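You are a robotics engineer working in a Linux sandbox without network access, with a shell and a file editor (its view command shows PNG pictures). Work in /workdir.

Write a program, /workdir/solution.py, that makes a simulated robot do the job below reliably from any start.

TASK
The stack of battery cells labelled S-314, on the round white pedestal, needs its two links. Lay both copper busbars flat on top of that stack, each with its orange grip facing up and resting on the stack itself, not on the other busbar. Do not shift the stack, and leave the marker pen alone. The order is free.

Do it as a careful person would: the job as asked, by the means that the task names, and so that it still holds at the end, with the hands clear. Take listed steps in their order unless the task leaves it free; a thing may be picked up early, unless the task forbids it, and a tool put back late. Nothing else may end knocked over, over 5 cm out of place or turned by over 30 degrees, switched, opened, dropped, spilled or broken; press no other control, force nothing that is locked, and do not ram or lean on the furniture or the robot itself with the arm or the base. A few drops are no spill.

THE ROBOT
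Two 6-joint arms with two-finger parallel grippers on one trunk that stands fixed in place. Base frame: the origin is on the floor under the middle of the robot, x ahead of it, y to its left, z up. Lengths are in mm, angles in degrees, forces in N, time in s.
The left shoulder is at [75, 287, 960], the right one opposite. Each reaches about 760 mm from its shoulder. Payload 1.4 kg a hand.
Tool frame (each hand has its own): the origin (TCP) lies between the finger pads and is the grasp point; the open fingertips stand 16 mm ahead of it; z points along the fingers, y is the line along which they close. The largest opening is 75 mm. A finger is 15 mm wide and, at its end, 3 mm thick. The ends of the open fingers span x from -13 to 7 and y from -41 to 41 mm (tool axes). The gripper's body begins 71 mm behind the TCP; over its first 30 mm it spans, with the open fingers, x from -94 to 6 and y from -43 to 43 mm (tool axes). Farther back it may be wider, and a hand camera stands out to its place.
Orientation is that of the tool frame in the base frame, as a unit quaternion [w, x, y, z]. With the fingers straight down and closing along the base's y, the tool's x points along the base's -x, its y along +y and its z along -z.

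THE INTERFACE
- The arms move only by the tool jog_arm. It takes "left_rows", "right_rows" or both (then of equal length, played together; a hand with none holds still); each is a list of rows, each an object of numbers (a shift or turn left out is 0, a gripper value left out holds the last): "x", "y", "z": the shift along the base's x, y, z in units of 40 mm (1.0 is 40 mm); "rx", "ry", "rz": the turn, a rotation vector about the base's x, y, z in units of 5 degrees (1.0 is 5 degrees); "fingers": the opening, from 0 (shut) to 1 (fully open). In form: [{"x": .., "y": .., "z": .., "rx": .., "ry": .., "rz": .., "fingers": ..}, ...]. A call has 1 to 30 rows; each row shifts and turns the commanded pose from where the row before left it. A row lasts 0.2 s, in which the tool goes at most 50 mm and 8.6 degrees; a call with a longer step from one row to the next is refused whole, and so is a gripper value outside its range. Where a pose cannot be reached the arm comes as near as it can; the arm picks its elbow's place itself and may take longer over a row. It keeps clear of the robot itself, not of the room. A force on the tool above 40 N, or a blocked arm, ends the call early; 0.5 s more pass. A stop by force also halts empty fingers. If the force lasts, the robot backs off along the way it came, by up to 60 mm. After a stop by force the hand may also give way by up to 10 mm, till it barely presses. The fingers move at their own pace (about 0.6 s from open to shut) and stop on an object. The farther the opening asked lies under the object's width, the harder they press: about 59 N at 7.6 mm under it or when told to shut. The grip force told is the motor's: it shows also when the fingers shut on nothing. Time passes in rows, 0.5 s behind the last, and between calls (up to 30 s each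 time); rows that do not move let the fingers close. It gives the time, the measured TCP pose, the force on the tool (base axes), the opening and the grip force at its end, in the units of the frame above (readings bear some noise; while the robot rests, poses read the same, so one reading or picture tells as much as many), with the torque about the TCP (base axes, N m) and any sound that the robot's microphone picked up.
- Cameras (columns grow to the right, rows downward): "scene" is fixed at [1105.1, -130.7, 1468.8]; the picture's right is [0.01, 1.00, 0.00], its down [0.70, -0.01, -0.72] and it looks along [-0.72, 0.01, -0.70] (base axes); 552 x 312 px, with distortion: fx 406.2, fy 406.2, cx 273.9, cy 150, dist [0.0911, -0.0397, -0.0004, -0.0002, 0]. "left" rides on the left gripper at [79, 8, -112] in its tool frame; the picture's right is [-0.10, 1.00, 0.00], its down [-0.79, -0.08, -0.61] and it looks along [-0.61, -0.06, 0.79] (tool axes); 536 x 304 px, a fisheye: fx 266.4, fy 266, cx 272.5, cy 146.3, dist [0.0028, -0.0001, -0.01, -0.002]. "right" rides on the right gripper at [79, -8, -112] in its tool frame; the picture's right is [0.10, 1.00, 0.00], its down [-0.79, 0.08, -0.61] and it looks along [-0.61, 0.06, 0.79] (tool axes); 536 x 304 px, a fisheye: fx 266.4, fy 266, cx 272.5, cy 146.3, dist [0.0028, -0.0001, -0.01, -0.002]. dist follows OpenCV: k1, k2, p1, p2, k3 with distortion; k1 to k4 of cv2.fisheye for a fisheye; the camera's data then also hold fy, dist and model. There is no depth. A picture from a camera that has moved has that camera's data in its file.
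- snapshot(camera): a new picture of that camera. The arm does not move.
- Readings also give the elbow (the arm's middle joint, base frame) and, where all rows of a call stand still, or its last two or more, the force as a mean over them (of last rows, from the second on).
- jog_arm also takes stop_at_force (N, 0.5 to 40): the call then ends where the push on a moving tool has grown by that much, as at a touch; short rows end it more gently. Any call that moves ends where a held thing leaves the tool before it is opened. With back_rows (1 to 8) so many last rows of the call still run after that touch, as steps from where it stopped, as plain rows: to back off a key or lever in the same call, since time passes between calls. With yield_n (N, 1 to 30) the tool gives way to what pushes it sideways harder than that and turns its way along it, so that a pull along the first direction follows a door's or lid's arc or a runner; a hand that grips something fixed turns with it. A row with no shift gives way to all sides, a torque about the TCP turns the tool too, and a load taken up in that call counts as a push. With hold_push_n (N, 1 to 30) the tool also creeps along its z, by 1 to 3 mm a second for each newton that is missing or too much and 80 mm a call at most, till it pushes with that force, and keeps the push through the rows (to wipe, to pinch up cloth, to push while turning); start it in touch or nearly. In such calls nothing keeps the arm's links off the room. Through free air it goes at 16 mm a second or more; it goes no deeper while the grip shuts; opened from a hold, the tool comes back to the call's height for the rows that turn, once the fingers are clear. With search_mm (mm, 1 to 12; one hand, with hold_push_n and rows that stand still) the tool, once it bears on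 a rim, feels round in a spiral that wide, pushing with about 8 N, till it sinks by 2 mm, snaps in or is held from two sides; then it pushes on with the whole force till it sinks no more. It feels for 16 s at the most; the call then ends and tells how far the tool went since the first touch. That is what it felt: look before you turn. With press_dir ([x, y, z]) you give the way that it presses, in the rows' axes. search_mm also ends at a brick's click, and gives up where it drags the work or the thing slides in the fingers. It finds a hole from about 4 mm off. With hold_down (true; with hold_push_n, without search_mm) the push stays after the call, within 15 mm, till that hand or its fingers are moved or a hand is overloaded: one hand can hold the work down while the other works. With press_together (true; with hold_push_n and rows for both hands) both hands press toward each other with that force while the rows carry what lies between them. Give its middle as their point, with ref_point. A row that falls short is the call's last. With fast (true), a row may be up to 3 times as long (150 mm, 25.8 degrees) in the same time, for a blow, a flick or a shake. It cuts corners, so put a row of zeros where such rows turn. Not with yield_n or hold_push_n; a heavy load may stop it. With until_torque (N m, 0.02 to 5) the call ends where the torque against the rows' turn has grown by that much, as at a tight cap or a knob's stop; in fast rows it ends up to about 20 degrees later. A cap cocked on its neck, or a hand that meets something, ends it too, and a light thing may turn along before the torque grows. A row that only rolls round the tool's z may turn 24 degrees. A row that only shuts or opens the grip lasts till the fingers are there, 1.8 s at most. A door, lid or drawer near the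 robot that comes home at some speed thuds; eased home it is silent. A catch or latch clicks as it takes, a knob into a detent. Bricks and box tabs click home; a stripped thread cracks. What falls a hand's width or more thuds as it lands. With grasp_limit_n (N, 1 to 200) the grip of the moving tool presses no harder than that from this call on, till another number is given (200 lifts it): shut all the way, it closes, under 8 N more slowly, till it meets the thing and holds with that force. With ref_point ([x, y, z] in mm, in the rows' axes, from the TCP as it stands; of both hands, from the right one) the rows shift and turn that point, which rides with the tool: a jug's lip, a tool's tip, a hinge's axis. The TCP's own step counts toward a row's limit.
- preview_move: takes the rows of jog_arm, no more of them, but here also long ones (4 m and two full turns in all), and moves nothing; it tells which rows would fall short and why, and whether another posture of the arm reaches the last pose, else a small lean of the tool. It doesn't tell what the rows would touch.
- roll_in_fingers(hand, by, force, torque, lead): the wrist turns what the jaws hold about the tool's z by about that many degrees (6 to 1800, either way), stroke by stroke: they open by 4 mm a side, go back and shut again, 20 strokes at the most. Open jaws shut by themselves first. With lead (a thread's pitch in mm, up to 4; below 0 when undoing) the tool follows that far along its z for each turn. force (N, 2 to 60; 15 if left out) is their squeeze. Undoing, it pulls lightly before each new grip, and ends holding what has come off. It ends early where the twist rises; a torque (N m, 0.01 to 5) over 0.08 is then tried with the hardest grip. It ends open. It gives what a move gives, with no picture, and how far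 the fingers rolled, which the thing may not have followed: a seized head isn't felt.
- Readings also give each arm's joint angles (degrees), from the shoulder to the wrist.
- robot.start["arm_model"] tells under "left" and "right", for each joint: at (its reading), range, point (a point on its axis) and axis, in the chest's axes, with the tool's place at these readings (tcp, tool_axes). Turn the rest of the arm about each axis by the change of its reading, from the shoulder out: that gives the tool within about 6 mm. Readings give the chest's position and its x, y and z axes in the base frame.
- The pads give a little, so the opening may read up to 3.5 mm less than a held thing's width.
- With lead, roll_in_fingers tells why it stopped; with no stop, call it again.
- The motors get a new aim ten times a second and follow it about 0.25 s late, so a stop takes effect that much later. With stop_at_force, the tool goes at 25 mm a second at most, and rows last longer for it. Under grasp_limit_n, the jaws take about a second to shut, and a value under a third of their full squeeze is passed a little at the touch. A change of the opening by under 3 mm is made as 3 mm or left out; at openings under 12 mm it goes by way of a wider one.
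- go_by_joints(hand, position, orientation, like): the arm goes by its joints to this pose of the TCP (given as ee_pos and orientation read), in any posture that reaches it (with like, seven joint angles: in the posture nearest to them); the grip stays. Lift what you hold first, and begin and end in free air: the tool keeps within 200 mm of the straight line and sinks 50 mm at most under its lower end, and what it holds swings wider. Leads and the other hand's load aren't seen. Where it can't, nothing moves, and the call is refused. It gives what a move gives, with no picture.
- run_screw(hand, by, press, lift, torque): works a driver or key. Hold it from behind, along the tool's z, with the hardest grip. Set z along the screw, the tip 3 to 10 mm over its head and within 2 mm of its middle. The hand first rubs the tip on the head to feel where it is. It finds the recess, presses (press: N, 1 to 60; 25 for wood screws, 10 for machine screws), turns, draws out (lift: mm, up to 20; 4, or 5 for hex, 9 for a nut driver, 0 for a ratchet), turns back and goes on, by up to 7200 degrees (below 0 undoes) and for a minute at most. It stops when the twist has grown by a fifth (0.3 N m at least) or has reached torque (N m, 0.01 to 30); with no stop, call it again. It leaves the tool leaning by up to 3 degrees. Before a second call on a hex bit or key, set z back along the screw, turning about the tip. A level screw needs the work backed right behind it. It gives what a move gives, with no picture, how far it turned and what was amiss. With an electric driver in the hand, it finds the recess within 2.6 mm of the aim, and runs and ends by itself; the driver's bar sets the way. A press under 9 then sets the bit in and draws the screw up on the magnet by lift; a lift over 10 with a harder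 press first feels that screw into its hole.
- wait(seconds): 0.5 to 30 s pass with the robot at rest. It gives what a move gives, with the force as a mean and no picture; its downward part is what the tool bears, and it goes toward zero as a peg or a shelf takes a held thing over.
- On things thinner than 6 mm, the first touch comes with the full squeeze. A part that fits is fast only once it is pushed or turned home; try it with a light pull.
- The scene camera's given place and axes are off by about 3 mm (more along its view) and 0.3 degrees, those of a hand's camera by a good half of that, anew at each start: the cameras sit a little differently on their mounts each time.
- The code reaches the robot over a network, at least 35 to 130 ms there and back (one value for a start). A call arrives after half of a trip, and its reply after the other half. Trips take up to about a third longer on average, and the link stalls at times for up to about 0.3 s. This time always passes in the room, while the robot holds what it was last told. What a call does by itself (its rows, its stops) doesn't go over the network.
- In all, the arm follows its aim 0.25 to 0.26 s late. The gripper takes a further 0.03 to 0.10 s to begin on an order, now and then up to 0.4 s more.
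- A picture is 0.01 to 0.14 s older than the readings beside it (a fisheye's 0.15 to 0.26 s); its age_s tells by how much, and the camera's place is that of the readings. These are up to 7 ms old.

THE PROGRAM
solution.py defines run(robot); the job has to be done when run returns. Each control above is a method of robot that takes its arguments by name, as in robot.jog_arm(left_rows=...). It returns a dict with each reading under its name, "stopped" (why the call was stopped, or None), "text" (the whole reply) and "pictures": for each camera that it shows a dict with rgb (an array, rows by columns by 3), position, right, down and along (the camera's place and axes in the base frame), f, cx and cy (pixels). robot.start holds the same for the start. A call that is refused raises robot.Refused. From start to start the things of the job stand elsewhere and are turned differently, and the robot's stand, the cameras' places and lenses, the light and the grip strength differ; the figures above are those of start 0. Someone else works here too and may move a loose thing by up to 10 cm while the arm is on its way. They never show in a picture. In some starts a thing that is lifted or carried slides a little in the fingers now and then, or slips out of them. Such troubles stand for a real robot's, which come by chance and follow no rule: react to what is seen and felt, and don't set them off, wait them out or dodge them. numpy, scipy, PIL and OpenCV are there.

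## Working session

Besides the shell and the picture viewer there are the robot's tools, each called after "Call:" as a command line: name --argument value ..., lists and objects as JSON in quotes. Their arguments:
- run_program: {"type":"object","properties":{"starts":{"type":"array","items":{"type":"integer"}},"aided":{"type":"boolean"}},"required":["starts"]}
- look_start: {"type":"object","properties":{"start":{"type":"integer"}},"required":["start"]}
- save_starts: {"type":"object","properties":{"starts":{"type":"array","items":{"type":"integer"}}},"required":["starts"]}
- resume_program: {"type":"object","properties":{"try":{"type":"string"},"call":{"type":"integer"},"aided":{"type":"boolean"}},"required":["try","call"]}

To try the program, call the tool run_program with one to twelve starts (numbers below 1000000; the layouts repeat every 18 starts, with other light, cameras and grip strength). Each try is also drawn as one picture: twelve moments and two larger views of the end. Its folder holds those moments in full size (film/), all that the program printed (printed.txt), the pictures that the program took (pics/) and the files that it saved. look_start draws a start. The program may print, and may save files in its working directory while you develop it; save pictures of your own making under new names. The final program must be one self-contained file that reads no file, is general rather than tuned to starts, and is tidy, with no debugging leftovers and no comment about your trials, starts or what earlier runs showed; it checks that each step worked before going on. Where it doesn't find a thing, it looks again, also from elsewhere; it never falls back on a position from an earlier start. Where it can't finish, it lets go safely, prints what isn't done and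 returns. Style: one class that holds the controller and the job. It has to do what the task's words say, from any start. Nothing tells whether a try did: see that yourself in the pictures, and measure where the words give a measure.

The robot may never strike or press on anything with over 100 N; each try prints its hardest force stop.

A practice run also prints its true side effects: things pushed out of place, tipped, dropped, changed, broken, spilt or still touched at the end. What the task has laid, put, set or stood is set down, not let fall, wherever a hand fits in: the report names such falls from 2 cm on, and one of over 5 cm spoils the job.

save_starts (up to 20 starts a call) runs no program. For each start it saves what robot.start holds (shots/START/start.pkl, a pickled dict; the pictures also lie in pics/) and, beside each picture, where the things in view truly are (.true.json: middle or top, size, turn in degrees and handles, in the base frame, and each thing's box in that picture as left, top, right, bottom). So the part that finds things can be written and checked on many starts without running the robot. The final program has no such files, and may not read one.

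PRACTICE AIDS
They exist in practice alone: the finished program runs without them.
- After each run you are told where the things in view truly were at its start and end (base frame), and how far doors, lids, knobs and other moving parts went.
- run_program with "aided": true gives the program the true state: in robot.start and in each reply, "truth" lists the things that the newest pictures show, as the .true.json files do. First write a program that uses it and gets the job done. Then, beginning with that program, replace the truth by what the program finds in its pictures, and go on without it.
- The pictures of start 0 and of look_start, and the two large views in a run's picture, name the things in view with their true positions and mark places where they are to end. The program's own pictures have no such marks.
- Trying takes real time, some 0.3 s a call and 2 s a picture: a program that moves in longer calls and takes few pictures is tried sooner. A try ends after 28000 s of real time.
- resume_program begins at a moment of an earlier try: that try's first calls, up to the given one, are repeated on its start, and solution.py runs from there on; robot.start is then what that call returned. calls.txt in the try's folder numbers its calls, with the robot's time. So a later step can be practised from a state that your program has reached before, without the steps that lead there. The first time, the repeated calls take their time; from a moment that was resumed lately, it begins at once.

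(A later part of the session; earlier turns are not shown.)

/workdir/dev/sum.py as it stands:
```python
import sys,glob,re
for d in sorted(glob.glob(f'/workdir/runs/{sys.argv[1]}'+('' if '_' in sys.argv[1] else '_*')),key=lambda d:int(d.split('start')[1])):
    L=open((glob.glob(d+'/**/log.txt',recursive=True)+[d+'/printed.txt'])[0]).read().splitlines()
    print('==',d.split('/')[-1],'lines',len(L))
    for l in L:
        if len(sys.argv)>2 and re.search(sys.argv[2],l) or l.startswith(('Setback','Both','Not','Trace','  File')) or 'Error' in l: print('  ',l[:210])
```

```bash
cd /workdir && python3 dev/sum.py 031 'measure_held|correct' | cut -c1-140; echo; cut -c1-200 runs/031_start62/log.txt | head -90
```

```text
== 031_start62 lines 178
   Setback: the busbar is not where it was seen.
   Setback: stopped in row 16 (right hand): the held thing left the tool; the commanded pose is now the measured one.
   Setback: stopped in row 5 (right hand): the held thing left the tool; the commanded pose is now the measured one.
   Setback: stopped in row 6 (right hand): the held thing left the tool; the commanded pose is now the measured one.
   Setback: the busbar lies another way up than it seemed from afar.
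   Setback: the fingers did not get round the grip.
   Setback: stopped in row 6 (right hand): the held thing left the tool; the commanded pose is now the measured one.
   Setback: the busbar lies another way up than it seemed from afar.
   Setback: the fingers did not get round the grip.
   Setback: the fingers did not get round the grip.
   Setback: the busbar lies another way up than it seemed from afar.
   Setback: the fingers did not get round the grip.
   Setback: the fingers did not get round the grip.
   Setback: the fingers did not get round the grip.
   Not done: 2 of the two busbars not seen lying on the stack (the fingers did not get round the grip).
== 031_start77 lines 111
   71 measure_held ok seen 0.80 m0.05 err [ 1.2 -0.8] 1 [670 50 777 y23 t0] [772 -67 875 y-55 t42]
      correct 9.3 [ -0.4 -10.8] off [ 0.9 13.6  0.1] 0.6 tilt 82.0
   80 measure_held ok seen 0.79 m0.06 err [ 0.7 -1.1] 0 [670 50 777 y23 t0] [772 -60 875 y-54 t41]
      correct 2.0 [ 1.  -2.6] off [-0.1 16.2  0.2] 0.6 tilt 82.0
   124 measure_held ok seen 0.99 m0.12 err [ 2.3 -3.2] 1 [670 50 777 y23 t0] [773 -60 874 y-47 t7]
      correct 9.7 [ 0.2 -7.1] off [-0.3 23.2  9.1] -7.4 tilt 82.0
   131 measure_held ok seen 0.93 m0.10 err [ 3.4 -2.7] 1 [670 50 777 y23 t0] [772 -51 872 y-55 t5]
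      correct 2.3 [0.3 2.3] off [-0.6 20.9  7.7] -6.8 tilt 82.0
   206 measure_held ok seen 0.73 m0.08 err [-1.3  3.7] -0 [740 -76 879 y123 t32] [772 -51 868 y-55 t0]
      correct 12.2 [-1.5 10. ] off [ 0.9 10.9 -1.3] 1.5 tilt 74.0
   213 measure_held ok seen 0.78 m0.06 err [ 1.4 -2.1] -3 [742 -87 879 y131 t33] [772 -51 868 y-55 t0]
      correct 6.9 [ 3.1 -6.7] off [-2.2 17.6 -0.4] 4.6 tilt 74.0
   220 measure_held ok seen 0.80 m0.05 err [ 1.3 -2.8] -4 [738 -80 879 y134 t32] [772 -51 868 y-55 t0]
      correct 1.7 [-1.1 -0.3] off [-1.1 17.9 -0.9] 5.9 tilt 74.0
   Setback: the fingers did not close on the grip.
   Setback: the fingers did not close on the grip.
   Setback: the fingers did not close on the grip.
   Setback: the fingers did not close on the grip.
   Setback: the fingers did not get round the grip.
   Setback: the fingers did not close on the grip.
   Not done: 1 of the two busbars not seen lying on the stack (the fingers did not close on the grip).
== 031_start96 lines 96
   33 measure_held ok seen 0.51 m0.15 err [-1.5  8.1] -3 [472 -37 777 y-2 t0] [701 -19 873 y115 t23]
      correct 11.3 [-8.9  7.7] off [14.5 -0.9  7.8] 4.9 tilt 66.0
   40 measure_held ok seen 0.49 m0.01 err [-7.5 14.4] -8 [472 -37 777 y-2 t0] [711 -28 873 y120 t23]
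      correct 7.6 [-4.9  5. ] off [19.4 -5.9  8.2] 9.7 tilt 66.0
   48 measure_held ok seen 0.47 m0.01 err [-11.5  17.9] -11 [472 -37 777 y-2 t0] [718 -34 873 y124 t24]
      correct 3.8 [-1.8  2.5] off [21.2 -8.4  7.7] 13.0 tilt 66.0
   85 measure_held ok seen 0.52 m0.01 err [-1.3  2.2] 2 [472 -37 777 y-2 t0] [717 -40 869 y127 t4]
      correct 20.1 [  8.7 -18.2] off [12.6  9.8  5.5] 0.9 tilt 70.0
   92 measure_held HIDDEN seen 0.35 m0.01 err [-1.8  2.9] -1 [472 -37 777 y-2 t0] [709 -20 869 y115 t3]
      correct 2.3 [0.8 2.5] off [11.8  7.3  5.8] 1.1 tilt 70.0
   128 measure_held ok seen 0.49 m0.04 err [-7.8 15. ] 7 [674 -41 873 y-65 t23] [708 -18 868 y116 t0]
      correct 11.6 [-4.3 12. ] off [16.1 -4.7  8.8] -4.2 tilt 66.0
   136 measure_held ok seen 0.48 m0.02 err [-9.5 21.7] 6 [673 -55 873 y-70 t24] [708 -18 868 y116 t0]
      correct 6.8 [-6.8  4.6] off [22.9 -9.2  9.3] -3.3 tilt 66.0
   144 measure_held ok seen 0.48 m0.03 err [-11.7  22.4] 9 [680 -57 873 y-69 t24] [708 -18 868 y116 t0]
      correct 4.6 [-2.1  3.4] off [ 25.  -12.7   8.6] -7.0 tilt 66.0
   151 measure_held ok seen 0.49 m0.05 err [-10.3  23.9] 16 [684 -63 873 y-73 t24] [708 -18 868 y116 t0]
      correct 6.0 [ 3.2 -1. ] off [ 21.8 -11.6   8.8] -13.2 tilt 66.0
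   159 measure_held ok seen 0.50 m0.08 err [-8.4 23.5] 21 [681 -60 873 y-79 t23] [708 -18 868 y116 t0]
      correct 5.0 [2.1 1.5] off [ 19.8 -13.1   9. ] -18.2 tilt 66.0
   201 measure_held ok seen 0.47 m0.07 err [-1.3 18.7] 16 [676 -60 874 y-86 t4] [708 -18 868 y116 t0]
      correct 7.3 [ 3.3 -4. ] off [16.5 -9.1  5.7] -11.0 tilt 66.0
   208 measure_held HIDDEN seen 0.44 m0.03 err [-3.5 19.1] 11 [671 -57 874 y-78 t4] [708 -18 868 y116 t0]
      correct 21.7 [  2.4 -22. ] off [14.  12.9  6. ] -0.6 tilt 66.0
   252 measure_held HIDDEN seen 0.39 m0.02 err [0.4 0.9] 9 [675 -36 869 y-81 t2] [709 -18 868 y115 t0]
      correct 11.0 [3.2 1.9] off [10.8 11.   1.8] 14.1 tilt 66.0
   Both busbars lie on the stack.
== 031_start138 lines 31
   35 measure_held HIDDEN seen 0.41 m0.38 err [-0.5 -7.5] 1 [658 -218 777 y-43 t0] [818 -193 878 y91 t41]
      correct 8.9 [5.3 7.7] off [-8.9 -5.6  4.6] -2.8 tilt 82.0
   75 measure_held HIDDEN seen 0.41 m0.18 err [  0.6 -20.3] -11 [779 -200 879 y-94 t32] [824 -193 871 y89 t4]
      correct 3.7 [-2.  -2.4] off [-6.9 -3.2  5.9] -4.8 tilt 74.0
   Both busbars lie on the stack.
== 031_start139 lines 93
   67 measure_held ok seen 0.84 m0.09 err [-0.7  0.1] 1 [552 -16 777 y-1 t0] [763 -29 875 y-70 t39]
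      correct 4.7 [-4.4  3.3] off [ 7.1 -0.1  5.6] -0.6 tilt 82.0
   74 measure_held ok seen 0.84 m0.08 err [-0.7  0.5] 1 [552 -16 777 y-1 t0] [767 -30 875 y-71 t39]
      correct 2.2 [-0.4  2.7] off [ 7.6 -2.8  6. ] -0.2 tilt 82.0
   113 measure_held ok seen 1.00 m0.16 err [-0.5  0.5] 1 [552 -16 777 y-1 t0] [769 -34 869 y-72 t3]
      correct 2.7 [ 2.  -1.3] off [ 5.5 -1.5  2.5] 1.1 tilt 82.0
   154 measure_held ok seen 0.92 m0.06 err [0.3 0.8] 0 [732 -43 879 y-68 t30] [769 -34 868 y-72 t0]
      correct 4.8 [ 3.9 -0.2] off [ 1.7 -1.3  0.8] -1.0 tilt 70.0
   162 measure_held ok seen 0.96 m0.11 err [-1.8  0.4] -0 [724 -46 878 y-70 t29] [769 -34 868 y-72 t0]
      correct 7.6 [-6.3 -3.7] off [ 8.   2.4 -0.5] -0.5 tilt 70.0
   169 measure_held ok seen 0.93 m0.07 err [1.7 0.3] 1 [734 -39 879 y-70 t30] [769 -34 868 y-72 t0]
      correct 8.7 [7.3 3.2] off [ 0.7 -0.8  0.8] -1.8 tilt 70.0
   177 measure_held ok seen 0.98 m0.13 err [-1.2  0. ] 1 [721 -45 876 y-71 t29] [769 -34 868 y-72 t0]
      correct 9.4 [-8.6 -3.1] off [ 9.3  2.3 -1.2] -1.2 tilt 70.0
   184 measure_held ok seen 0.93 m0.07 err [2.1 0.7] 0 [735 -38 879 y-70 t31] [769 -34 868 y-72 t0]
      correct 10.1 [8.8 4.7] off [ 0.6 -2.4  0.9] -1.6 tilt 70.0
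   192 measure_held ok seen 0.96 m0.12 err [-1.2  0.1] 1 [722 -44 877 y-71 t29] [769 -34 868 y-72 t0]
      correct 8.2 [-7.7 -2. ] off [ 8.3 -0.4 -1.3] -1.2 tilt 70.0
   227 measure_held ok seen 1.06 m0.06 err [1.1 0.7] -1 [735 -39 874 y-71 t8] [769 -34 868 y-72 t0]
      correct 6.8 [5.2 2.8] off [ 3.1 -3.2 -0.2] 0.7 tilt 70.0
   234 measure_held ok seen 1.07 m0.06 err [-1.1  0.7] -0 [727 -44 875 y-70 t8] [769 -34 868 y-72 t0]
      correct 5.6 [-5.  -2.1] off [ 8.1 -1.1  0.8] 1.0 tilt 70.0
   241 measure_held ok seen 1.07 m0.06 err [0.9 0.2] -0 [735 -41 874 y-69 t7] [769 -34 868 y-72 t0]
      correct 5.3 [5.  0.3] off [ 3.  -1.4 -0.1] 0.3 tilt 70.0
   249 measure_held ok seen 1.07 m0.06 err [-1.3  1. ] -1 [729 -47 875 y-70 t8] [769 -34 868 y-72 t0]
      correct 5.7 [-3.2 -4.9] off [6.2 3.5 0.5] 1.2 tilt 70.0
   256 measure_held ok seen 1.06 m0.06 err [0.8 0.4] -1 [732 -43 875 y-69 t7] [769 -34 868 y-72 t0]
      correct 2.0 [ 1.9 -1.5] off [4.3 5.  0.2] 1.1 tilt 70.0
   Both busbars lie on the stack.
== 031_start140 lines 97
   Setback: the busbar is not where it was seen.
   86 measure_held ok seen 0.99 m0.08 err [0.2 0.1] -0 [610 -61 777 y-125 t0] [705 -139 873 y141 t27]
      correct 7.1 [-6.4 -0.6] off [15.4  3.8 -2.5] 3.3 tilt 70.0
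   93 measure_held ok seen 0.98 m0.07 err [1.1 0.9] 1 [610 -61 777 y-125 t0] [713 -137 873 y144 t27]
      correct 4.1 [2.5 2.4] off [13.   1.4 -2.4] 2.0 tilt 70.0
   101 measure_held ok seen 0.99 m0.07 err [1.3 0.9] 1 [610 -61 777 y-125 t0] [709 -139 873 y143 t28]
      correct 1.1 [-1.3  0.4] off [14.3  1.  -2.8] 2.3 tilt 70.0
   137 measure_held ok seen 1.11 m0.07 err [0.9 0.7] 0 [610 -61 777 y-125 t0] [715 -140 869 y136 t2]
      correct 5.9 [-0.7 -4.9] off [14.9  5.9 -0.5] 5.0 tilt 66.0
   145 measure_held ok seen 1.10 m0.07 err [1.  0.8] -0 [610 -61 777 y-125 t0] [715 -134 869 y139 t2]
      correct 1.1 [-0.6  1.3] off [15.5  4.6 -0.1] 5.1 tilt 66.0
   218 measure_held ok seen 0.92 m0.04 err [2.2 1.4] 2 [693 -164 873 y142 t26] [715 -134 868 y139 t0]
      correct 8.3 [5.5 2.9] off [10.   1.7 -2.6] 0.5 tilt 66.0
   225 measure_held ok seen 0.95 m0.07 err [1.6 0.5] 2 [684 -164 873 y137 t26] [715 -134 868 y139 t0]
      correct 3.4 [-4.1  1.9] off [14.1 -0.3 -2.4] 0.6 tilt 66.0
   Setback: the fingers did not get round the grip.
   293 measure_held ok seen 1.03 m0.05 err [2.1 1.6] 1 [688 -167 868 y136 t1] [715 -134 868 y139 t0]
      correct 1.9 [-0.1 -0.7] off [14.2  0.4  1.5] 3.1 tilt 66.0
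   Both busbars lie on the stack.
== 031_start141 lines 103
   Setback: something has been moved.
   48 measure_held ok seen 0.99 m0.10 err [ 0.2 -2.3] 1 [537 -139 777 y-99 t0] [660 -129 875 y42 t40]
      correct 7.0 [-7.5 -1.9] off [16.2  4.1  3.7] -2.1 tilt 78.0
   54 measure_held ok seen 1.00 m0.10 err [-0.6 -2.1] 1 [537 -139 777 y-99 t0] [670 -126 875 y39 t39]
      correct 1.9 [1.6 1.2] off [14.6  2.9  3. ] -1.1 tilt 78.0
   93 measure_held ok seen 1.11 m0.04 err [-0.1 -0.4] -1 [537 -139 777 y-99 t0] [667 -122 869 y37 t2]
      correct 8.6 [-3.2  7.9] off [17.8 -4.9  2.7] -0.6 tilt 82.0
   99 measure_held ok seen 1.11 m0.04 err [-0.3 -0.1] -1 [537 -139 777 y-99 t0] [674 -131 869 y37 t3]
      correct 3.3 [ 3.5 -0.9] off [14.3 -4.1  2.4] -0.5 tilt 82.0
   170 measure_held ok seen 1.05 m0.06 err [ 0.1 -1.9] 3 [644 -105 880 y-144 t31] [674 -131 868 y37 t0]
      correct 8.9 [ 1.8 -7.7] off [12.5  3.7  3.5] -3.1 tilt 70.0
   177 measure_held ok seen 1.11 m0.06 err [-2.   0.2] 1 [637 -94 877 y-146 t30] [674 -131 868 y37 t0]
      correct 9.4 [-7.5  5.4] off [19.9 -1.7  0.8] -2.3 tilt 70.0
   184 measure_held ok seen 1.06 m0.07 err [ 0. -1.] 2 [654 -99 879 y-145 t30] [674 -131 868 y37 t0]
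      correct 10.2 [11.6 -0.8] off [ 8.3 -0.9  3.3] -3.1 tilt 70.0
   192 measure_held ok seen 1.07 m0.07 err [-0.5 -1.5] 2 [641 -100 880 y-146 t30] [674 -131 868 y37 t0]
      correct 2.4 [-1.9 -2.3] off [10.3  1.4  3.4] -2.7 tilt 70.0
   Setback: the fingers did not get round the grip.
   Setback: the fingers did not close on the grip.
   286 measure_held ok seen 1.16 m0.05 err [-0.1 -1. ] -3 [643 -98 877 y-144 t16] [674 -131 868 y37 t0]
      correct 4.8 [-1.8  3. ] off [12.1 -1.6  0.8] 0.1 tilt 70.0
   294 measure_held ok seen 1.15 m0.04 err [-3.2  1.3] -3 [641 -99 877 y-141 t15] [674 -131 868 y37 t0]
      correct 7.8 [-6.9  4.2] off [19.  -5.8  0.2] 0.1 tilt 70.0
   302 measure_held ok seen 1.08 m0.04 err [ 1.8 -3.3] -2 [652 -104 875 y-141 t15] [674 -131 868 y37 t0]
      correct 10.8 [ 9.  -5.4] off [10.  -0.4 -1.7] -1.4 tilt 70.0
   310 measure_held ok seen 1.13 m0.05 err [ 1.2 -2.7] -2 [645 -103 876 y-143 t15] [674 -131 868 y37 t0]
      correct 4.5 [ 1.6 -3.8] off [ 8.4  3.4 -1.3] -0.5 tilt 70.0
   Both busbars lie on the stack.
== 031_start142 lines 45
   36 measure_held HIDDEN seen 0.18 m0.34 err [-0.5 -1.1] 3 [705 42 874 y-45 t35] [536 144 777 y-16 t0]
      correct 5.6 [-3.8 -1.2] off [8.1 4.3 6.5] 3.7 tilt 78.0
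   Setback: something has been moved.
   121 measure_held None [706 44 868 y-46 t0] [682 8 878 y-41 t26]
      correct 6.1 [3.6 4.3] off [4.5 0.1 8.5] 2.7 tilt 70.0
   Both busbars lie on the stack.

7 survey stack [761.  -74.6] y-141 [ 539.3 -102.6  770. ] y22 r0 m0.08 s1.02 | [625.1 111.3 770. ] y46 r0 m0.10 s1.03 [537 -99 777 y-158 t0] [624 116 777 y-135 t0]
7 choose_grasp right ends=False cost 14 head 22 tilt 45 layer right [537 -99 777 y-158 t0] [624 116 777 y-135 t0]
14 sight d[11.6 10.5 -1.2] E[-1.6 -3.4 -1.4] miss[-62.6  -7.6  49.9] r0 m0.02 str310 [537 -99 777 y-158 t0] [624 116 777 y-135 t0]
16 sight d[10.6 11.3 -0.2] E[ 0.7 -3.8 -0. ] miss[-13.5   3.3  18.7] r0 m0.01 str342 [537 -99 777 y-158 t0] [624 116 777 y-135 t0]
19 touch_down err [ 1.  -0.8  4.9] str350 [537 -99 777 y-158 t0] [624 116 777 y-135 t0]
19 sight d[10.6  9.1  1.3] E[ 1.2 -3.  -0.2] miss[-1.5  0.9  2.5] r0 m0.01 str351 [537 -99 777 y-158 t0] [624 116 777 y-135 t0]
22 check_hold [ 9.8 -0.2 18. ] rot[-66.8   3.8 -60.9] w24.1 [533 -100 808 y-158 t1] [624 116 777 y-135 t0]
25 check_hold [ 9.9 -0.2 16.5] rot[-65.9   3.7 -61.8] w24.1 [555 -124 809 y-121 t2] [624 116 777 y-135 t0]
25 hover [ 564. -112.  770.] y60 tilt 49 cost 16 err [-4.  -3.8 -3. ] [555 -124 809 y-121 t2] [624 116 777 y-135 t0]
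31 touch_down err [ 1.  -1.7  1. ] str400 [560 -122 778 y-121 t1] [624 116 777 y-135 t0]
33 let_go  [560 -122 777 y-121 t0] [624 116 777 y-135 t0]
39 survey stack [761.  -74.5] y-141 [ 561.6 -125.8  770. ] y59 r0 m0.07 s1.03 | [625.1 111.3 770. ] y46 r0 m0.10 s1.03 [560 -122 777 y-121 t0] [624 116 777 y-135 t0]
39 choose_grasp right ends=True cost 7 head 329 tilt 45 layer right [560 -122 777 y-121 t0] [624 116 777 y-135 t0]
Setback: the busbar is not where it was seen.
51 survey stack [761.  -74.6] y-141 [559.4 -55.1 770. ] y59 r0 m0.08 s1.02 | [625.1 111.3 770. ] y46 r0 m0.10 s1.03 [558 -51 777 y-122 t0] [624 116 777 y-135 t0]
51 choose_grasp right ends=True cost 9 head 329 tilt 45 layer right [558 -51 777 y-122 t0] [624 116 777 y-135 t0]
58 sight d[ 3.   2.4 -2.1] E[ 1.5  4.7 -0.7] miss[-54.   -3.2  38.4] r0 m0.05 str462 [558 -51 777 y-122 t0] [624 116 777 y-135 t0]
60 sight d[ 3.1  2.6 -0.9] E[ 1.4  5.2 -0.8] miss[-10.3  -2.2  23. ] r0 m0.04 str477 [558 -51 777 y-122 t0] [624 116 777 y-135 t0]
63 touch_down err [3.5 0.3 1.4] str477 [558 -51 777 y-121 t0] [624 116 777 y-135 t0]
63 sight d[3.  2.3 0.2] E[ 1.5  3.1 -0.7] miss[3.1 2.2 1.3] r0 m0.12 str478 [558 -51 777 y-121 t0] [624 116 777 y-135 t0]
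67 check_hold [11.5 -1.1 16.8] rot[ 1.4 -1.4 -1. ] w42.8 [558 -50 807 y-121 t1] [624 116 777 y-135 t0]
Setback: stopped in row 16 (right hand): the held thing left the tool; the commanded pose is now the measured one.
78 survey stack [761.  -74.6] y-141 [625.1 111.3 770. ] y46 r0 m0.10 s1.03 | [632. -73. 770.] y141 r0 m0.08 s1.00 [630 -70 777 y-40 t0] [624 116 777 y-135 t0]
78 choose_grasp left ends=True cost 16 head 316 tilt 45 layer right [630 -70 777 y-40 t0] [624 116 777 y-135 t0]
85 sight d[5.  1.  5.4] E[ 3.5  3.6 -2.7] miss[-57.7  -7.5  29.4] r0 m0.05 str407 [630 -70 777 y-40 t0] [624 116 777 y-135 t0]
87 sight d[ 4.3 -0.9  4. ] E[ 3.2  4.2 -3.5] miss[-15.6  -0.8  21.1] r0 m0.04 str454 [630 -70 777 y-40 t0] [624 116 777 y-135 t0]
90 touch_down err [-0.2 -3.7  1.8] str464 [630 -70 777 y-40 t0] [625 115 777 y-136 t0]
90 sight d[ 4.9 -2.2  5.1] E[ 3.2  3.  -4.2] miss[ 0.7 -2.3  1.9] r0 m0.04 str464 [630 -70 777 y-40 t0] [625 115 777 y-136 t0]
94 check_hold [10.7 -0.5 18.3] rot[ 2.7 -2.1 -1.9] w42.8 [630 -70 777 y-40 t0] [621 114 805 y-134 t1]
98 check_hold [10.7 -0.7 18.8] rot[ 2.4 -2.3 -2.1] w42.8 [630 -70 777 y-40 t0] [536 55 803 y-93 t2]
98 hover [544.  48. 770.] y264 tilt 43 cost 13 err [-5.   0.2 -7.7] [630 -70 777 y-40 t0] [536 55 803 y-93 t2]
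103 touch_down err [-2.5 -0.6  2. ] str407 [630 -70 777 y-40 t0] [539 53 779 y-93 t2]
106 let_go  [630 -70 777 y-40 t0] [538 53 777 y-93 t0]
111 survey stack [761.  -74.6] y-141 [540.3  48.7 770. ] y86 r0 m0.09 s1.01 | [632.  -73.1 770. ] y141 r0 m0.08 s1.00 [630 -70 777 y-40 t0] [538 53 777 y-93 t0]
111 choose_grasp right ends=True cost 4 head 356 tilt 45 layer right [630 -70 777 y-40 t0] [538 53 777 y-93 t0]
118 sight d[4.1 6.6 0.2] E[2.  4.4 1. ] miss[-59.6  -4.   37.1] r0 m0.05 str440 [630 -70 777 y-40 t0] [538 53 777 y-93 t0]
120 sight d[4.4 6.  0.7] E[2.1 5.  1.1] miss[-13.1  -3.1  23.5] r0 m0.05 str474 [630 -70 777 y-40 t0] [538 53 777 y-93 t0]
124 touch_down err [2.3 0.9 3.5] str480 [630 -70 777 y-40 t0] [538 53 777 y-93 t0]
124 sight d[4.2 5.8 1.8] E[2.1 3.4 1.3] miss[2.6 0.3 3.6] r0 m0.08 str481 [630 -70 777 y-40 t0] [538 53 777 y-93 t0]
Setback: stopped in row 5 (right hand): the held thing left the tool; the commanded pose is now the measured one.
134 survey stack [761.  -74.6] y-141 [556.4  45.3 770. ] y75 r0 m0.09 s1.01 | [632.  -73.1 770. ] y141 r0 m0.08 s1.00 [630 -70 777 y-40 t0] [555 49 777 y-104 t0]
134 choose_grasp left ends=True cost 14 head 345 tilt 45 layer right [630 -70 777 y-40 t0] [555 49 777 y-104 t0]
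141 sight d[ 3.3 -0.9  5.5] E[ 1.4  3.  -1.5] miss[-55.   -1.5  35.8] r0 m0.05 str357 [630 -70 777 y-40 t0] [555 49 777 y-104 t0]
143 sight d[2.7 0.5 4.5] E[ 1.3  3.2 -1.8] miss[-10.6  -1.6  22.2] r0 m0.04 str408 [630 -70 777 y-40 t0] [555 49 777 y-104 t0]
146 touch_down err [  5.  -11.4   3.4] str413 [630 -70 777 y-40 t0] [558 48 777 y-107 t0]
146 sight d[ 3.2 -2.8  5.3] E[ 1.9  1.1 -4.8] miss[ 6.6 -6.2  3.6] r0 m0.09 str417 [630 -70 777 y-40 t0] [558 48 777 y-107 t0]
148 sight d[ 5.2 -3.   6.4] E[ 1.8  2.5 -4.8] miss[-13.4  -6.   18.3] r0 m0.05 str398 [630 -70 777 y-40 t0] [558 48 777 y-107 t0]
152 touch_down err [  5.2 -11.8   2.8] str411 [630 -70 777 y-40 t0] [561 48 777 y-109 t0]
152 sight d[ 6.8 -3.3  5.3] E[ 1.8  1.4 -7.5] miss[ 6.1 -8.8  4.9] r0 m0.08 str419 [630 -70 777 y-40 t0] [561 48 777 y-109 t0]
153 sight d[ 9.9 -1.5  6.4] E[ 2.   2.7 -6.6] miss[-12.8  -9.2  20. ] r0 m0.05 str402 [630 -70 777 y-40 t0] [561 48 777 y-109 t0]
157 touch_down err [ 4.8 -7.3  2.5] str415 [630 -70 777 y-40 t0] [565 47 777 y-110 t0]
157 sight d[10.8 -4.   4.8] E[ 2.   1.8 -7.7] miss[ 3.5 -2.3  4.7] r0 m0.07 str420 [630 -70 777 y-40 t0] [565 47 777 y-110 t0]
160 check_hold [15.3  0.1 16.5] rot[5.6 1.2 2.2] w43.2 [630 -70 777 y-40 t0] [563 44 804 y-109 t1]
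162 check_hold [14.2 -0.1 18.8] rot[2.8 0.6 0.7] w43.2 [630 -70 777 y-40 t0] [540 51 802 y-90 t3]
162 hover [544.  48. 770.] y264 tilt 46 cost 13 err [-0.9 -3.8 -9. ] [630 -70 777 y-40 t0] [540 51 802 y-90 t3]
168 touch_down err [ -0.2 -10.5   1.2] str396 [630 -70 777 y-40 t0] [542 44 778 y-92 t4]
171 let_go  [630 -70 777 y-40 t0] [542 44 777 y-92 t0]
176 survey stack [761.  -74.6] y-141 [543.3  39.3 770. ] y87 r0 m0.08 s1.01 | [632. -73. 770.] y141 r0 m0.08 s1.00 [630 -70 777 y-40 t0] [542 44 777 y-92 t0]
176 choose_grasp right ends=True cost 4 head 357 tilt 45 layer right [630 -70 777 y-40 t0] [542 44 777 y-92 t0]
183 sight d[3.4 8.4 0.6] E[2.1 4.7 1. ] miss[-59.8  -7.6  38.5] r0 m0.05 str431 [630 -70 777 y-40 t0] [542 44 777 y-92 t0]
186 sight d[4.2 6.1 0.9] E[2.3 4.5 1.1] miss[-13.5  -0.9  22.2] r0 m0.06 str469 [630 -70 777 y-40 t0] [542 44 777 y-92 t0]
189 touch_down err [ 1.6 -0.8  2.3] str472 [630 -70 777 y-40 t0] [542 44 777 y-91 t0]
189 sight d[5.3 5.5 2.1] E[2.3 2.9 2.1] miss[ 0.4 -1.1  2.2] r0 m0.09 str470 [630 -70 777 y-40 t0] [542 44 777 y-91 t0]
192 check_hold [10.3 -1.4 17.9] rot[ 1.  -0.7 -2.7] w42.8 [630 -70 777 y-40 t0] [540 39 808 y-92 t1]
Setback: stopped in row 6 (right hand): the held thing left the tool; the commanded pose is now the measured one.
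201 survey stack [761.  -74.5] y-141 [545.4  14.2 770. ] y74 r0 m0.10 s1.01 | [632.  -73.1 770. ] y141 r0 m0.08 s1.00 [630 -70 777 y-40 t0] [541 13 777 y-106 t180]
201 choose_grasp right ends=True cost 7 head 344 tilt 45 layer right [630 -70 777 y-40 t0] [541 13 777 y-106 t180]
208 sight d[ 1.1 -0.7 -2.1] E[ 1.9  3.4 -0.7] miss[-53.7  -0.8  42.3] r180 m0.06 str452 [630 -70 777 y-40 t0] [541 13 777 y-106 t180]
Setback: the busbar lies another way up than it seemed from afar.
215 survey stack [761.  -74.6] y-141 [545.4  14.2 770. ] y-106 r180 m0.10 s1.01 | [632.  -73.1 770. ] y141 r0 m0.08 s1.00 [630 -70 777 y-40 t0] [541 13 777 y-106 t180]
215 choose_grasp right ends=True cost 27 head 411 tilt 45 layer right [630 -70 777 y-40 t0] [541 13 777 y-106 t180]
222 sight d[3.6 9.5 3.5] E[1.4 3.9 0. ] miss[-62.7  -2.9  32.6] r0 m0.05 str436 [630 -70 777 y-40 t0] [541 13 777 y-106 t180]
224 sight d[ 2.2 11.1  2.5] E[1.8 4.2 0.7] miss[-13.1   0.3  24.2] r0 m0.04 str487 [630 -70 777 y-40 t0] [541 13 777 y-106 t180]
229 touch_down err [-9.  -6.9  3.7] str496 [630 -70 777 y-40 t0] [541 13 777 y-106 t180]
229 sight d[ 3.4 11.1  2.5] E[1.9 2.5 1.1] miss[-12.5   3.2   3.7] r0 m0.06 str491 [630 -70 777 y-40 t0] [541 13 777 y-106 t180]
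230 sight d[3.7 8.8 3.5] E[1.7 3.5 0.6] miss[-11.9   2.6  18.6] r0 m0.05 str484 [630 -70 777 y-40 t0] [541 13 777 y-106 t180]
234 touch_down err [-3.6 -3.1 12.3] str493 [630 -70 777 y-40 t0] [541 13 777 y-106 t180]
234 sight d[ 2.9 11.   2.8] E[2.1 3.1 1.5] miss[-7.7 -1.1 13.4] r0 m0.05 str492 [630 -70 777 y-40 t0] [541 13 777 y-106 t180]
235 sight d[3.9 8.7 3.6] E[1.8 3.2 0.6] miss[-13.5   1.7  16.2] r0 m0.05 str487 [630 -70 777 y-40 t0] [541 13 777 y-106 t180]
239 touch_down err [-3.2 -4.4  8.8] str492 [630 -70 777 y-40 t0] [541 13 777 y-106 t180]
239 sight d[ 2.6 10.9  3. ] E[1.9 2.7 1.3] miss[-8.1 -2.8  9.9] r0 m0.05 str491 [630 -70 777 y-40 t0] [541 13 777 y-106 t180]
Setback: the fingers did not get round the grip.
246 survey stack [761.  -74.5] y-141 [545.4  14.2 770. ] y-106 r180 m0.10 s1.01 | [632.  -73.1 770. ] y141 r0 m0.08 s1.00 [630 -70 777 y-40 t0] [541 13 777 y-106 t180]
246 choose_grasp right ends=False cost 28 head 74 tilt 45 layer right [630 -70 777 y-40 t0] [541 13 777 y-106 t180]
252 sight d[-1.2 10.   2.9] E[-0.2 -1.7  0.9] miss[-59.1  -3.4  42.5] r180 m0.02 str414 [630 -70 777 y-40 t0] [541 13 777 y-106 t180]
255 sight d[-2.9 13.8  1.8] E[ 0.4 -2.5  0.7] miss[-15.5  -2.7  21.4] r180 m0.02 str429 [630 -70 777 y-40 t0] [541 13 777 y-106 t180]
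258 touch_down err [ 3.1 -3.8  5. ] str431 [630 -70 777 y-40 t0] [541 13 777 y-106 t180]
258 sight d[-3.8  7.2  3.1] E[ 1.1 -3.9  0.9] miss[ 1.1 -3.5  3.8] r180 m0.07 str431 [630 -70 777 y-40 t0] [541 13 777 y-106 t180]
261 check_hold [-9.4 -0.6 38.3] rot[-66.4   6.8 -64. ] w24.1 [630 -70 777 y-40 t0] [540 11 806 y-104 t179]
Setback: stopped in row 6 (right hand): the held thing left the tool; the commanded pose is now the measured one.
```

```bash
cd /workdir && cut -c1-200 runs/031_start62/log.txt | tail -n +91 | grep -v sight; grep -E "^(22[0-9]|23[0-9]|14[3-9]|15[0-7]) " runs/031_start62/cmd.txt | cut -c1-220
```

```text
270 survey stack [761.  -74.5] y-141 [525.7 -27.7 770. ] y42 r0 m0.09 s1.01 | [632. -73. 770.] y141 r0 m0.08 s1.00 [630 -70 777 y-40 t0] [520 -28 777 y-138 t180]
270 choose_grasp right ends=False cost 14 head 42 tilt 45 layer right [630 -70 777 y-40 t0] [520 -28 777 y-138 t180]
281 touch_down err [-2.2 -2.   0.6] str369 [630 -70 777 y-40 t0] [520 -28 777 y-138 t180]
286 touch_down err [-0.  -0.7  2.5] str371 [630 -70 777 y-40 t0] [520 -28 777 y-138 t180]
289 check_hold [ 8.5  3.6 15.9] rot[-77.5  -4.7 -48.1] w24.5 [630 -70 777 y-40 t0] [515 -29 809 y-139 t177]
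292 check_hold [10.3  2.2 11.2] rot[-76.   -4.6 -46.8] w24.1 [630 -70 777 y-40 t0] [519 -27 810 y-108 t167]
292 hover [524. -12. 770.] y72 tilt 49 cost 17 err [-3.6 -7.7 -4.2] [630 -70 777 y-40 t0] [519 -27 810 y-108 t167]
298 touch_down err [ 1.4 -1.   1.1] str380 [630 -70 777 y-40 t0] [525 -21 780 y-106 t166]
301 let_go  [630 -70 777 y-40 t0] [522 -21 777 y-106 t180]
306 survey stack [761.  -74.6] y-141 [526.7 -19.3 770. ] y74 r0 m0.10 s1.01 | [632. -73. 770.] y141 r0 m0.08 s1.00 [630 -70 777 y-40 t0] [522 -21 777 y-106 t180]
306 choose_grasp right ends=True cost 6 head 344 tilt 45 layer right [630 -70 777 y-40 t0] [522 -21 777 y-106 t180]
Setback: the busbar lies another way up than it seemed from afar.
319 survey stack [761.  -74.5] y-141 [526.7 -19.3 770. ] y-106 r180 m0.10 s1.01 | [632. -73. 770.] y141 r0 m0.08 s1.00 [630 -70 777 y-40 t0] [522 -21 777 y-106 t180]
319 choose_grasp right ends=False cost 29 head 74 tilt 45 layer right [630 -70 777 y-40 t0] [522 -21 777 y-106 t180]
330 touch_down err [1.1 1.9 4.1] str401 [630 -70 777 y-40 t0] [522 -21 777 y-106 t180]
336 touch_down err [ 5.6 -6.2 17.1] str372 [630 -70 777 y-40 t0] [522 -21 777 y-106 t180]
341 touch_down err [12.1 -6.3 20. ] str370 [630 -70 777 y-40 t0] [522 -21 777 y-106 t180]
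Setback: the fingers did not get round the grip.
346 survey stack [761.  -74.5] y-141 [526.7 -19.3 770. ] y-106 r180 m0.10 s1.01 | [632. -73. 770.] y141 r0 m0.08 s1.00 [630 -70 777 y-40 t0] [522 -21 777 y-106 t180]
346 choose_grasp left ends=False cost 37 head 321 tilt 49 layer right [630 -70 777 y-40 t0] [522 -21 777 y-106 t180]
359 touch_down err [ 15.  -10.1   6.6] str472 [630 -70 777 y-40 t0] [522 -21 777 y-107 t180]
365 touch_down err [ 17.8 -16.1   5. ] str474 
370 touch_down err [ 19.5 -14.3   4.9] str475 [630 -70 777 y-40 t0] [524 -23 777 y-113 t180]
Setback: the fingers did not get round the grip.
378 survey stack [761.  -74.6] y-141 [529.5 -22.7 770. ] y65 r0 m0.09 s1.01 | [631.9 -73.  770. ] y141 r0 m0.08 s1.00 
378 choose_grasp right ends=True cost 9 head 335 tilt 45 layer right 
Setback: the busbar lies another way up than it seemed from afar.
391 survey stack [761.  -74.6] y-141 [529.5 -22.7 770. ] y-115 r180 m0.09 s1.01 | [632.  -73.1 770. ] y141 r0 m0.08 s1.00 
391 choose_grasp right ends=False cost 27 head 65 tilt 45 layer right 
403 touch_down err [ 0.7 -1.7  6.4] str382 
408 touch_down err [ 1.3 -5.7  9. ] str373 
413 touch_down err [11.9 -3.1 16.3] str369 
Setback: the fingers did not get round the grip.
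419 survey stack [761.  -74.6] y-141 [529.5 -22.7 770. ] y-115 r180 m0.09 s1.01 | [632. -73. 770.] y141 r0 m0.08 s1.00 
419 choose_grasp right ends=False cost 47 head 65 tilt 45 layer right 
431 touch_down err [ 1.1 -1.6  4.8] str385 
436 touch_down err [ 5.8 -1.9  9.3] str376 
441 touch_down err [ 8.3 -6.2 16.1] str373 
Setback: the fingers did not get round the grip.
447 survey stack [761.  -74.6] y-141 [529.5 -22.7 770. ] y-115 r180 m0.09 s1.01 | [632. -73. 770.] y141 r0 m0.08 s1.00 
447 choose_grasp right ends=True cost 47 head 411 tilt 45 layer right 
460 touch_down err [-7.9 -6.5 12.3] str497 
465 touch_down err [-6.4  0.3 17.8] str494 
469 touch_down err [-6.8 -2.  16.2] str495 
Setback: the fingers did not get round the grip.
Not done: 2 of the two busbars not seen lying on the stack (the fingers did not get round the grip).
143 move/approach/take/step/work left p [544.2  47.4 816.3] lead [ 0.1  2.7 -3.1] q [-30.   43.9  89.4   5.9  10.9  10.2] qa-q [ 0.4 -0.4  0.7] F [-6.5, 2.7, 0.8] [630 -70 777 y-40 t0] [555 49 777 y-104 t0]
144 move/touch_down/approach/take left p [554.7  43.  796. ] lead [ 0.8  4.  -3.6] q [-29.8  48.3  86.8   3.7  10.4   9.8] qa-q [ 0.3  0.2 -0.3] F [-4.7, 2.9, 1.9] [630 -70 777 y-40 t0] [556 49 777 y-105 t0]
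145 move/lift/touch_down/approach left p [557.5  39.3 796.1] lead [ -2.8   5.2 -11.1] q [-30.   48.7  86.5   2.8  10.7  10.3] qa-q [ 0.9  0.4 -0.1] F [-3.5, 2.6, 2.9] [630 -70 777 y-40 t0] [558 49 777 y-107 t0]
146 touch_down/approach/take/step left p [558.   35.5 797.5] lead [-0.5  3.8 -1.4] q [-30.5  48.9  86.    2.9  11.3  11.1] qa-q [-0.2  0.5 -0. ] F [-2.7, 2.0, 1.2] [630 -70 777 y-40 t0] [558 48 777 y-107 t0]
148 move/approach/take/step/work left p [541.7  41.7 814. ] lead [1.2 5.3 7.9] q [-30.4  43.2  92.8   0.8   9.4   7.9] qa-q [-1.5  1.1 -0.4] F [3.8, -1.7, -1.4] [630 -70 777 y-40 t0] [558 48 777 y-107 t0]
150 move/touch_down/approach/take left p [554.9  39.5 797.3] lead [-1.   6.9 -5.3] q [-29.7  48.1  87.    3.1   8.4   7.4] qa-q [0.2 0.5 0.1] F [-5.2, 2.4, 0.0] [630 -70 777 y-40 t0] [558 49 777 y-107 t0]
151 move/lift/touch_down/approach left p [559.2  35.3 796.1] lead [-4.3  5.7 -9.8] q [-30.   49.1  86.    2.3   9.    7.9] qa-q [ 0.4  1.1 -0.3] F [-1.5, 0.4, 3.3] [630 -70 777 y-40 t0] [561 48 777 y-109 t0]
152 touch_down/approach/take/step left p [559.9  32.7 798.7] lead [-0.7  2.6 -2.6] q [-30.3  49.1  85.4   2.8   9.7   8.7] qa-q [-0.   0.6 -0.4] F [-3.7, 2.1, 1.6] [630 -70 777 y-40 t0] [561 48 777 y-109 t0]
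153 move/approach/take/step/work left p [546.   40.5 815.6] lead [0.1 6.2 6.4] q [-29.8  43.7  91.4   1.5   6.9   5.4] qa-q [-1.5  1.4 -0.5] F [3.8, -2.2, -0.5] [630 -70 777 y-40 t0] [561 48 777 y-109 t0]
155 move/touch_down/approach/take left p [558.7  43.4 796.1] lead [-0.2  4.9 -4.3] q [-28.8  48.7  85.9   3.9   6.8   5.2] qa-q [0.3 0.3 0. ] F [-4.2, 2.0, 3.4] [630 -70 777 y-40 t0] [561 48 777 y-109 t0]
156 move/lift/touch_down/approach left p [562.7  41.3 795.6] lead [ -4.    3.6 -10.6] q [-28.9  49.3  85.5   3.    7.2   5.6] qa-q [ 0.8  0.5 -0.1] F [-3.4, 2.2, 2.8] [630 -70 777 y-40 t0] [565 47 777 y-110 t0]
157 touch_down/approach/take/step left p [564.   39.1 798.2] lead [-1.3  2.2 -2.6] q [-29.1  49.3  85.    3.1   7.7   6.3] qa-q [ 0.   0.5 -0.2] F [-3.4, 2.3, 1.5] [630 -70 777 y-40 t0] [565 47 777 y-110 t0]
222 move/travel/come_near/approach/take right p [ 596.6 -117.7  829. ] lead [-2.6 -1.1 -5.9] q [13.4 48.5 78.5 14.5 25.6 28.4] qa-q [0.5 0.  0.4] F [0.2, 0.0, 1.0] [630 -70 777 y-40 t0] [541 13 777 y-106 t180]
224 move/approach/take/step/work right p [624.8 -75.4 816.7] lead [-0.2  0.2 -6.7] q [17.4 62.8 52.2 29.6 22.3 25.8] qa-q [ 1.6 -2.   1.4] F [-8.3, -2.4, 0.3] [630 -70 777 y-40 t0] [541 13 777 y-106 t180]
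226 move/touch_down/approach/take right p [623.8 -71.9 799.7] lead [  4.8   6.  -13.4] q [17.7 66.8 47.5 32.4 22.3 25.4] qa-q [ 2.8 -2.2 -1.3] F [-12.3, -4.9, 4.5] [630 -70 777 y-40 t0] [541 13 777 y-106 t180]
227 move/lift/touch_down/approach right p [623.2 -73.1 796.7] lead [ -3.8   2.  -13.7] q [17.7 66.5 48.9 31.2 22.2 25.4] qa-q [ 1.7 -0.6  0.1] F [-0.5, 0.9, 2.0] [630 -70 777 y-40 t0] [541 13 777 y-106 t180]
228 touch_down/approach/take/step right p [622.7 -73.  795.8] lead [ -3.3   1.9 -16.3] q [17.7 66.4 49.3 30.9 22.2 25.3] qa-q [ 2.1 -0.8 -0.1] F [-8.2, -2.3, 2.8] [630 -70 777 y-40 t0] [541 13 777 y-106 t180]
229 touch_down/approach/take/step right p [623.2 -73.9 796.2] lead [-0.5  0.9 -0.4] q [17.6 66.2 49.5 30.8 22.1 25.4] qa-q [ 0.1 -0.2  0.1] F [3.3, 0.9, 0.6] [630 -70 777 y-40 t0] [541 13 777 y-106 t180]
230 move/approach/take/step/work right p [624.6 -76.1 811.9] lead [ 3.4 -0.8 11.1] q [16.9 62.5 54.5 27.  24.2 26.5] qa-q [-1.1  0.2 -0.2] F [7.7, 2.3, -1.9] [630 -70 777 y-40 t0] [541 13 777 y-106 t180]
232 move/touch_down/approach/take right p [628.8 -71.9 805.2] lead [  0.9   2.6 -18.1] q [17.4 65.8 49.  30.  23.1 25.8] qa-q [ 2.7 -1.5 -0.7] F [-11.6, -4.5, 3.9] [630 -70 777 y-40 t0] [541 13 777 y-106 t180]
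233 move/lift/touch_down/approach right p [629.  -72.3 805. ] lead [ -4.2   0.7 -16.7] q [17.4 65.6 49.5 29.6 22.9 25.7] qa-q [ 1.5  0.3 -0.6] F [-2.7, -1.2, 3.6] [630 -70 777 y-40 t0] [541 13 777 y-106 t180]
234 touch_down/approach/take/step right p [629.3 -73.  805.7] lead [-0.3  0.7 -0.7] q [17.3 65.6 49.3 29.8 22.9 25.8] qa-q [ 0.   0.1 -0.2] F [3.5, 1.2, 0.7] [630 -70 777 y-40 t0] [541 13 777 y-106 t180]
235 move/approach/take/step/work right p [624.6 -78.1 809.7] lead [ 3.7  1.5 13.4] q [16.7 63.6 52.4 29.2 24.3 27.3] qa-q [-1.3  0.2 -0.4] F [6.5, 2.1, -2.0] [630 -70 777 y-40 t0] [541 13 777 y-106 t180]
236 move/touch_down/approach/take right p [630.8 -72.6 806.4] lead [  2.5   4.1 -17.4] q [17.3 66.  48.5 30.1 23.1 25.4] qa-q [ 2.3 -0.4 -2.3] F [-12.9, -5.3, 4.3] [630 -70 777 y-40 t0] [541 13 777 y-106 t180]
237 move/lift/touch_down/approach right p [628.5 -74.  801.5] lead [ -1.7   1.7 -12.1] q [17.2 65.8 49.8 29.3 22.9 25.3] qa-q [ 1.5 -0.5 -0.3] F [-0.4, -0.5, 1.8] [630 -70 777 y-40 t0] [541 13 777 y-106 t180]
238 touch_down/approach/take/step right p [629.1 -73.9 800.8] lead [ -2.3   1.6 -14.9] q [17.2 66.1 49.4 29.4 22.9 25.3] qa-q [ 1.5  0.1 -0.9] F [-7.6, -2.9, 3.4] [630 -70 777 y-40 t0] [541 13 777 y-106 t180]
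239 touch_down/approach/take/step right p [629.7 -74.6 802.3] lead [-0.6  0.7 -1.5] q [17.2 65.8 49.8 29.1 22.8 25.3] qa-q [ 0.3 -0.4  0.3] F [2.0, 0.0, 0.8] [630 -70 777 y-40 t0] [541 13 777 y-106 t180]
```

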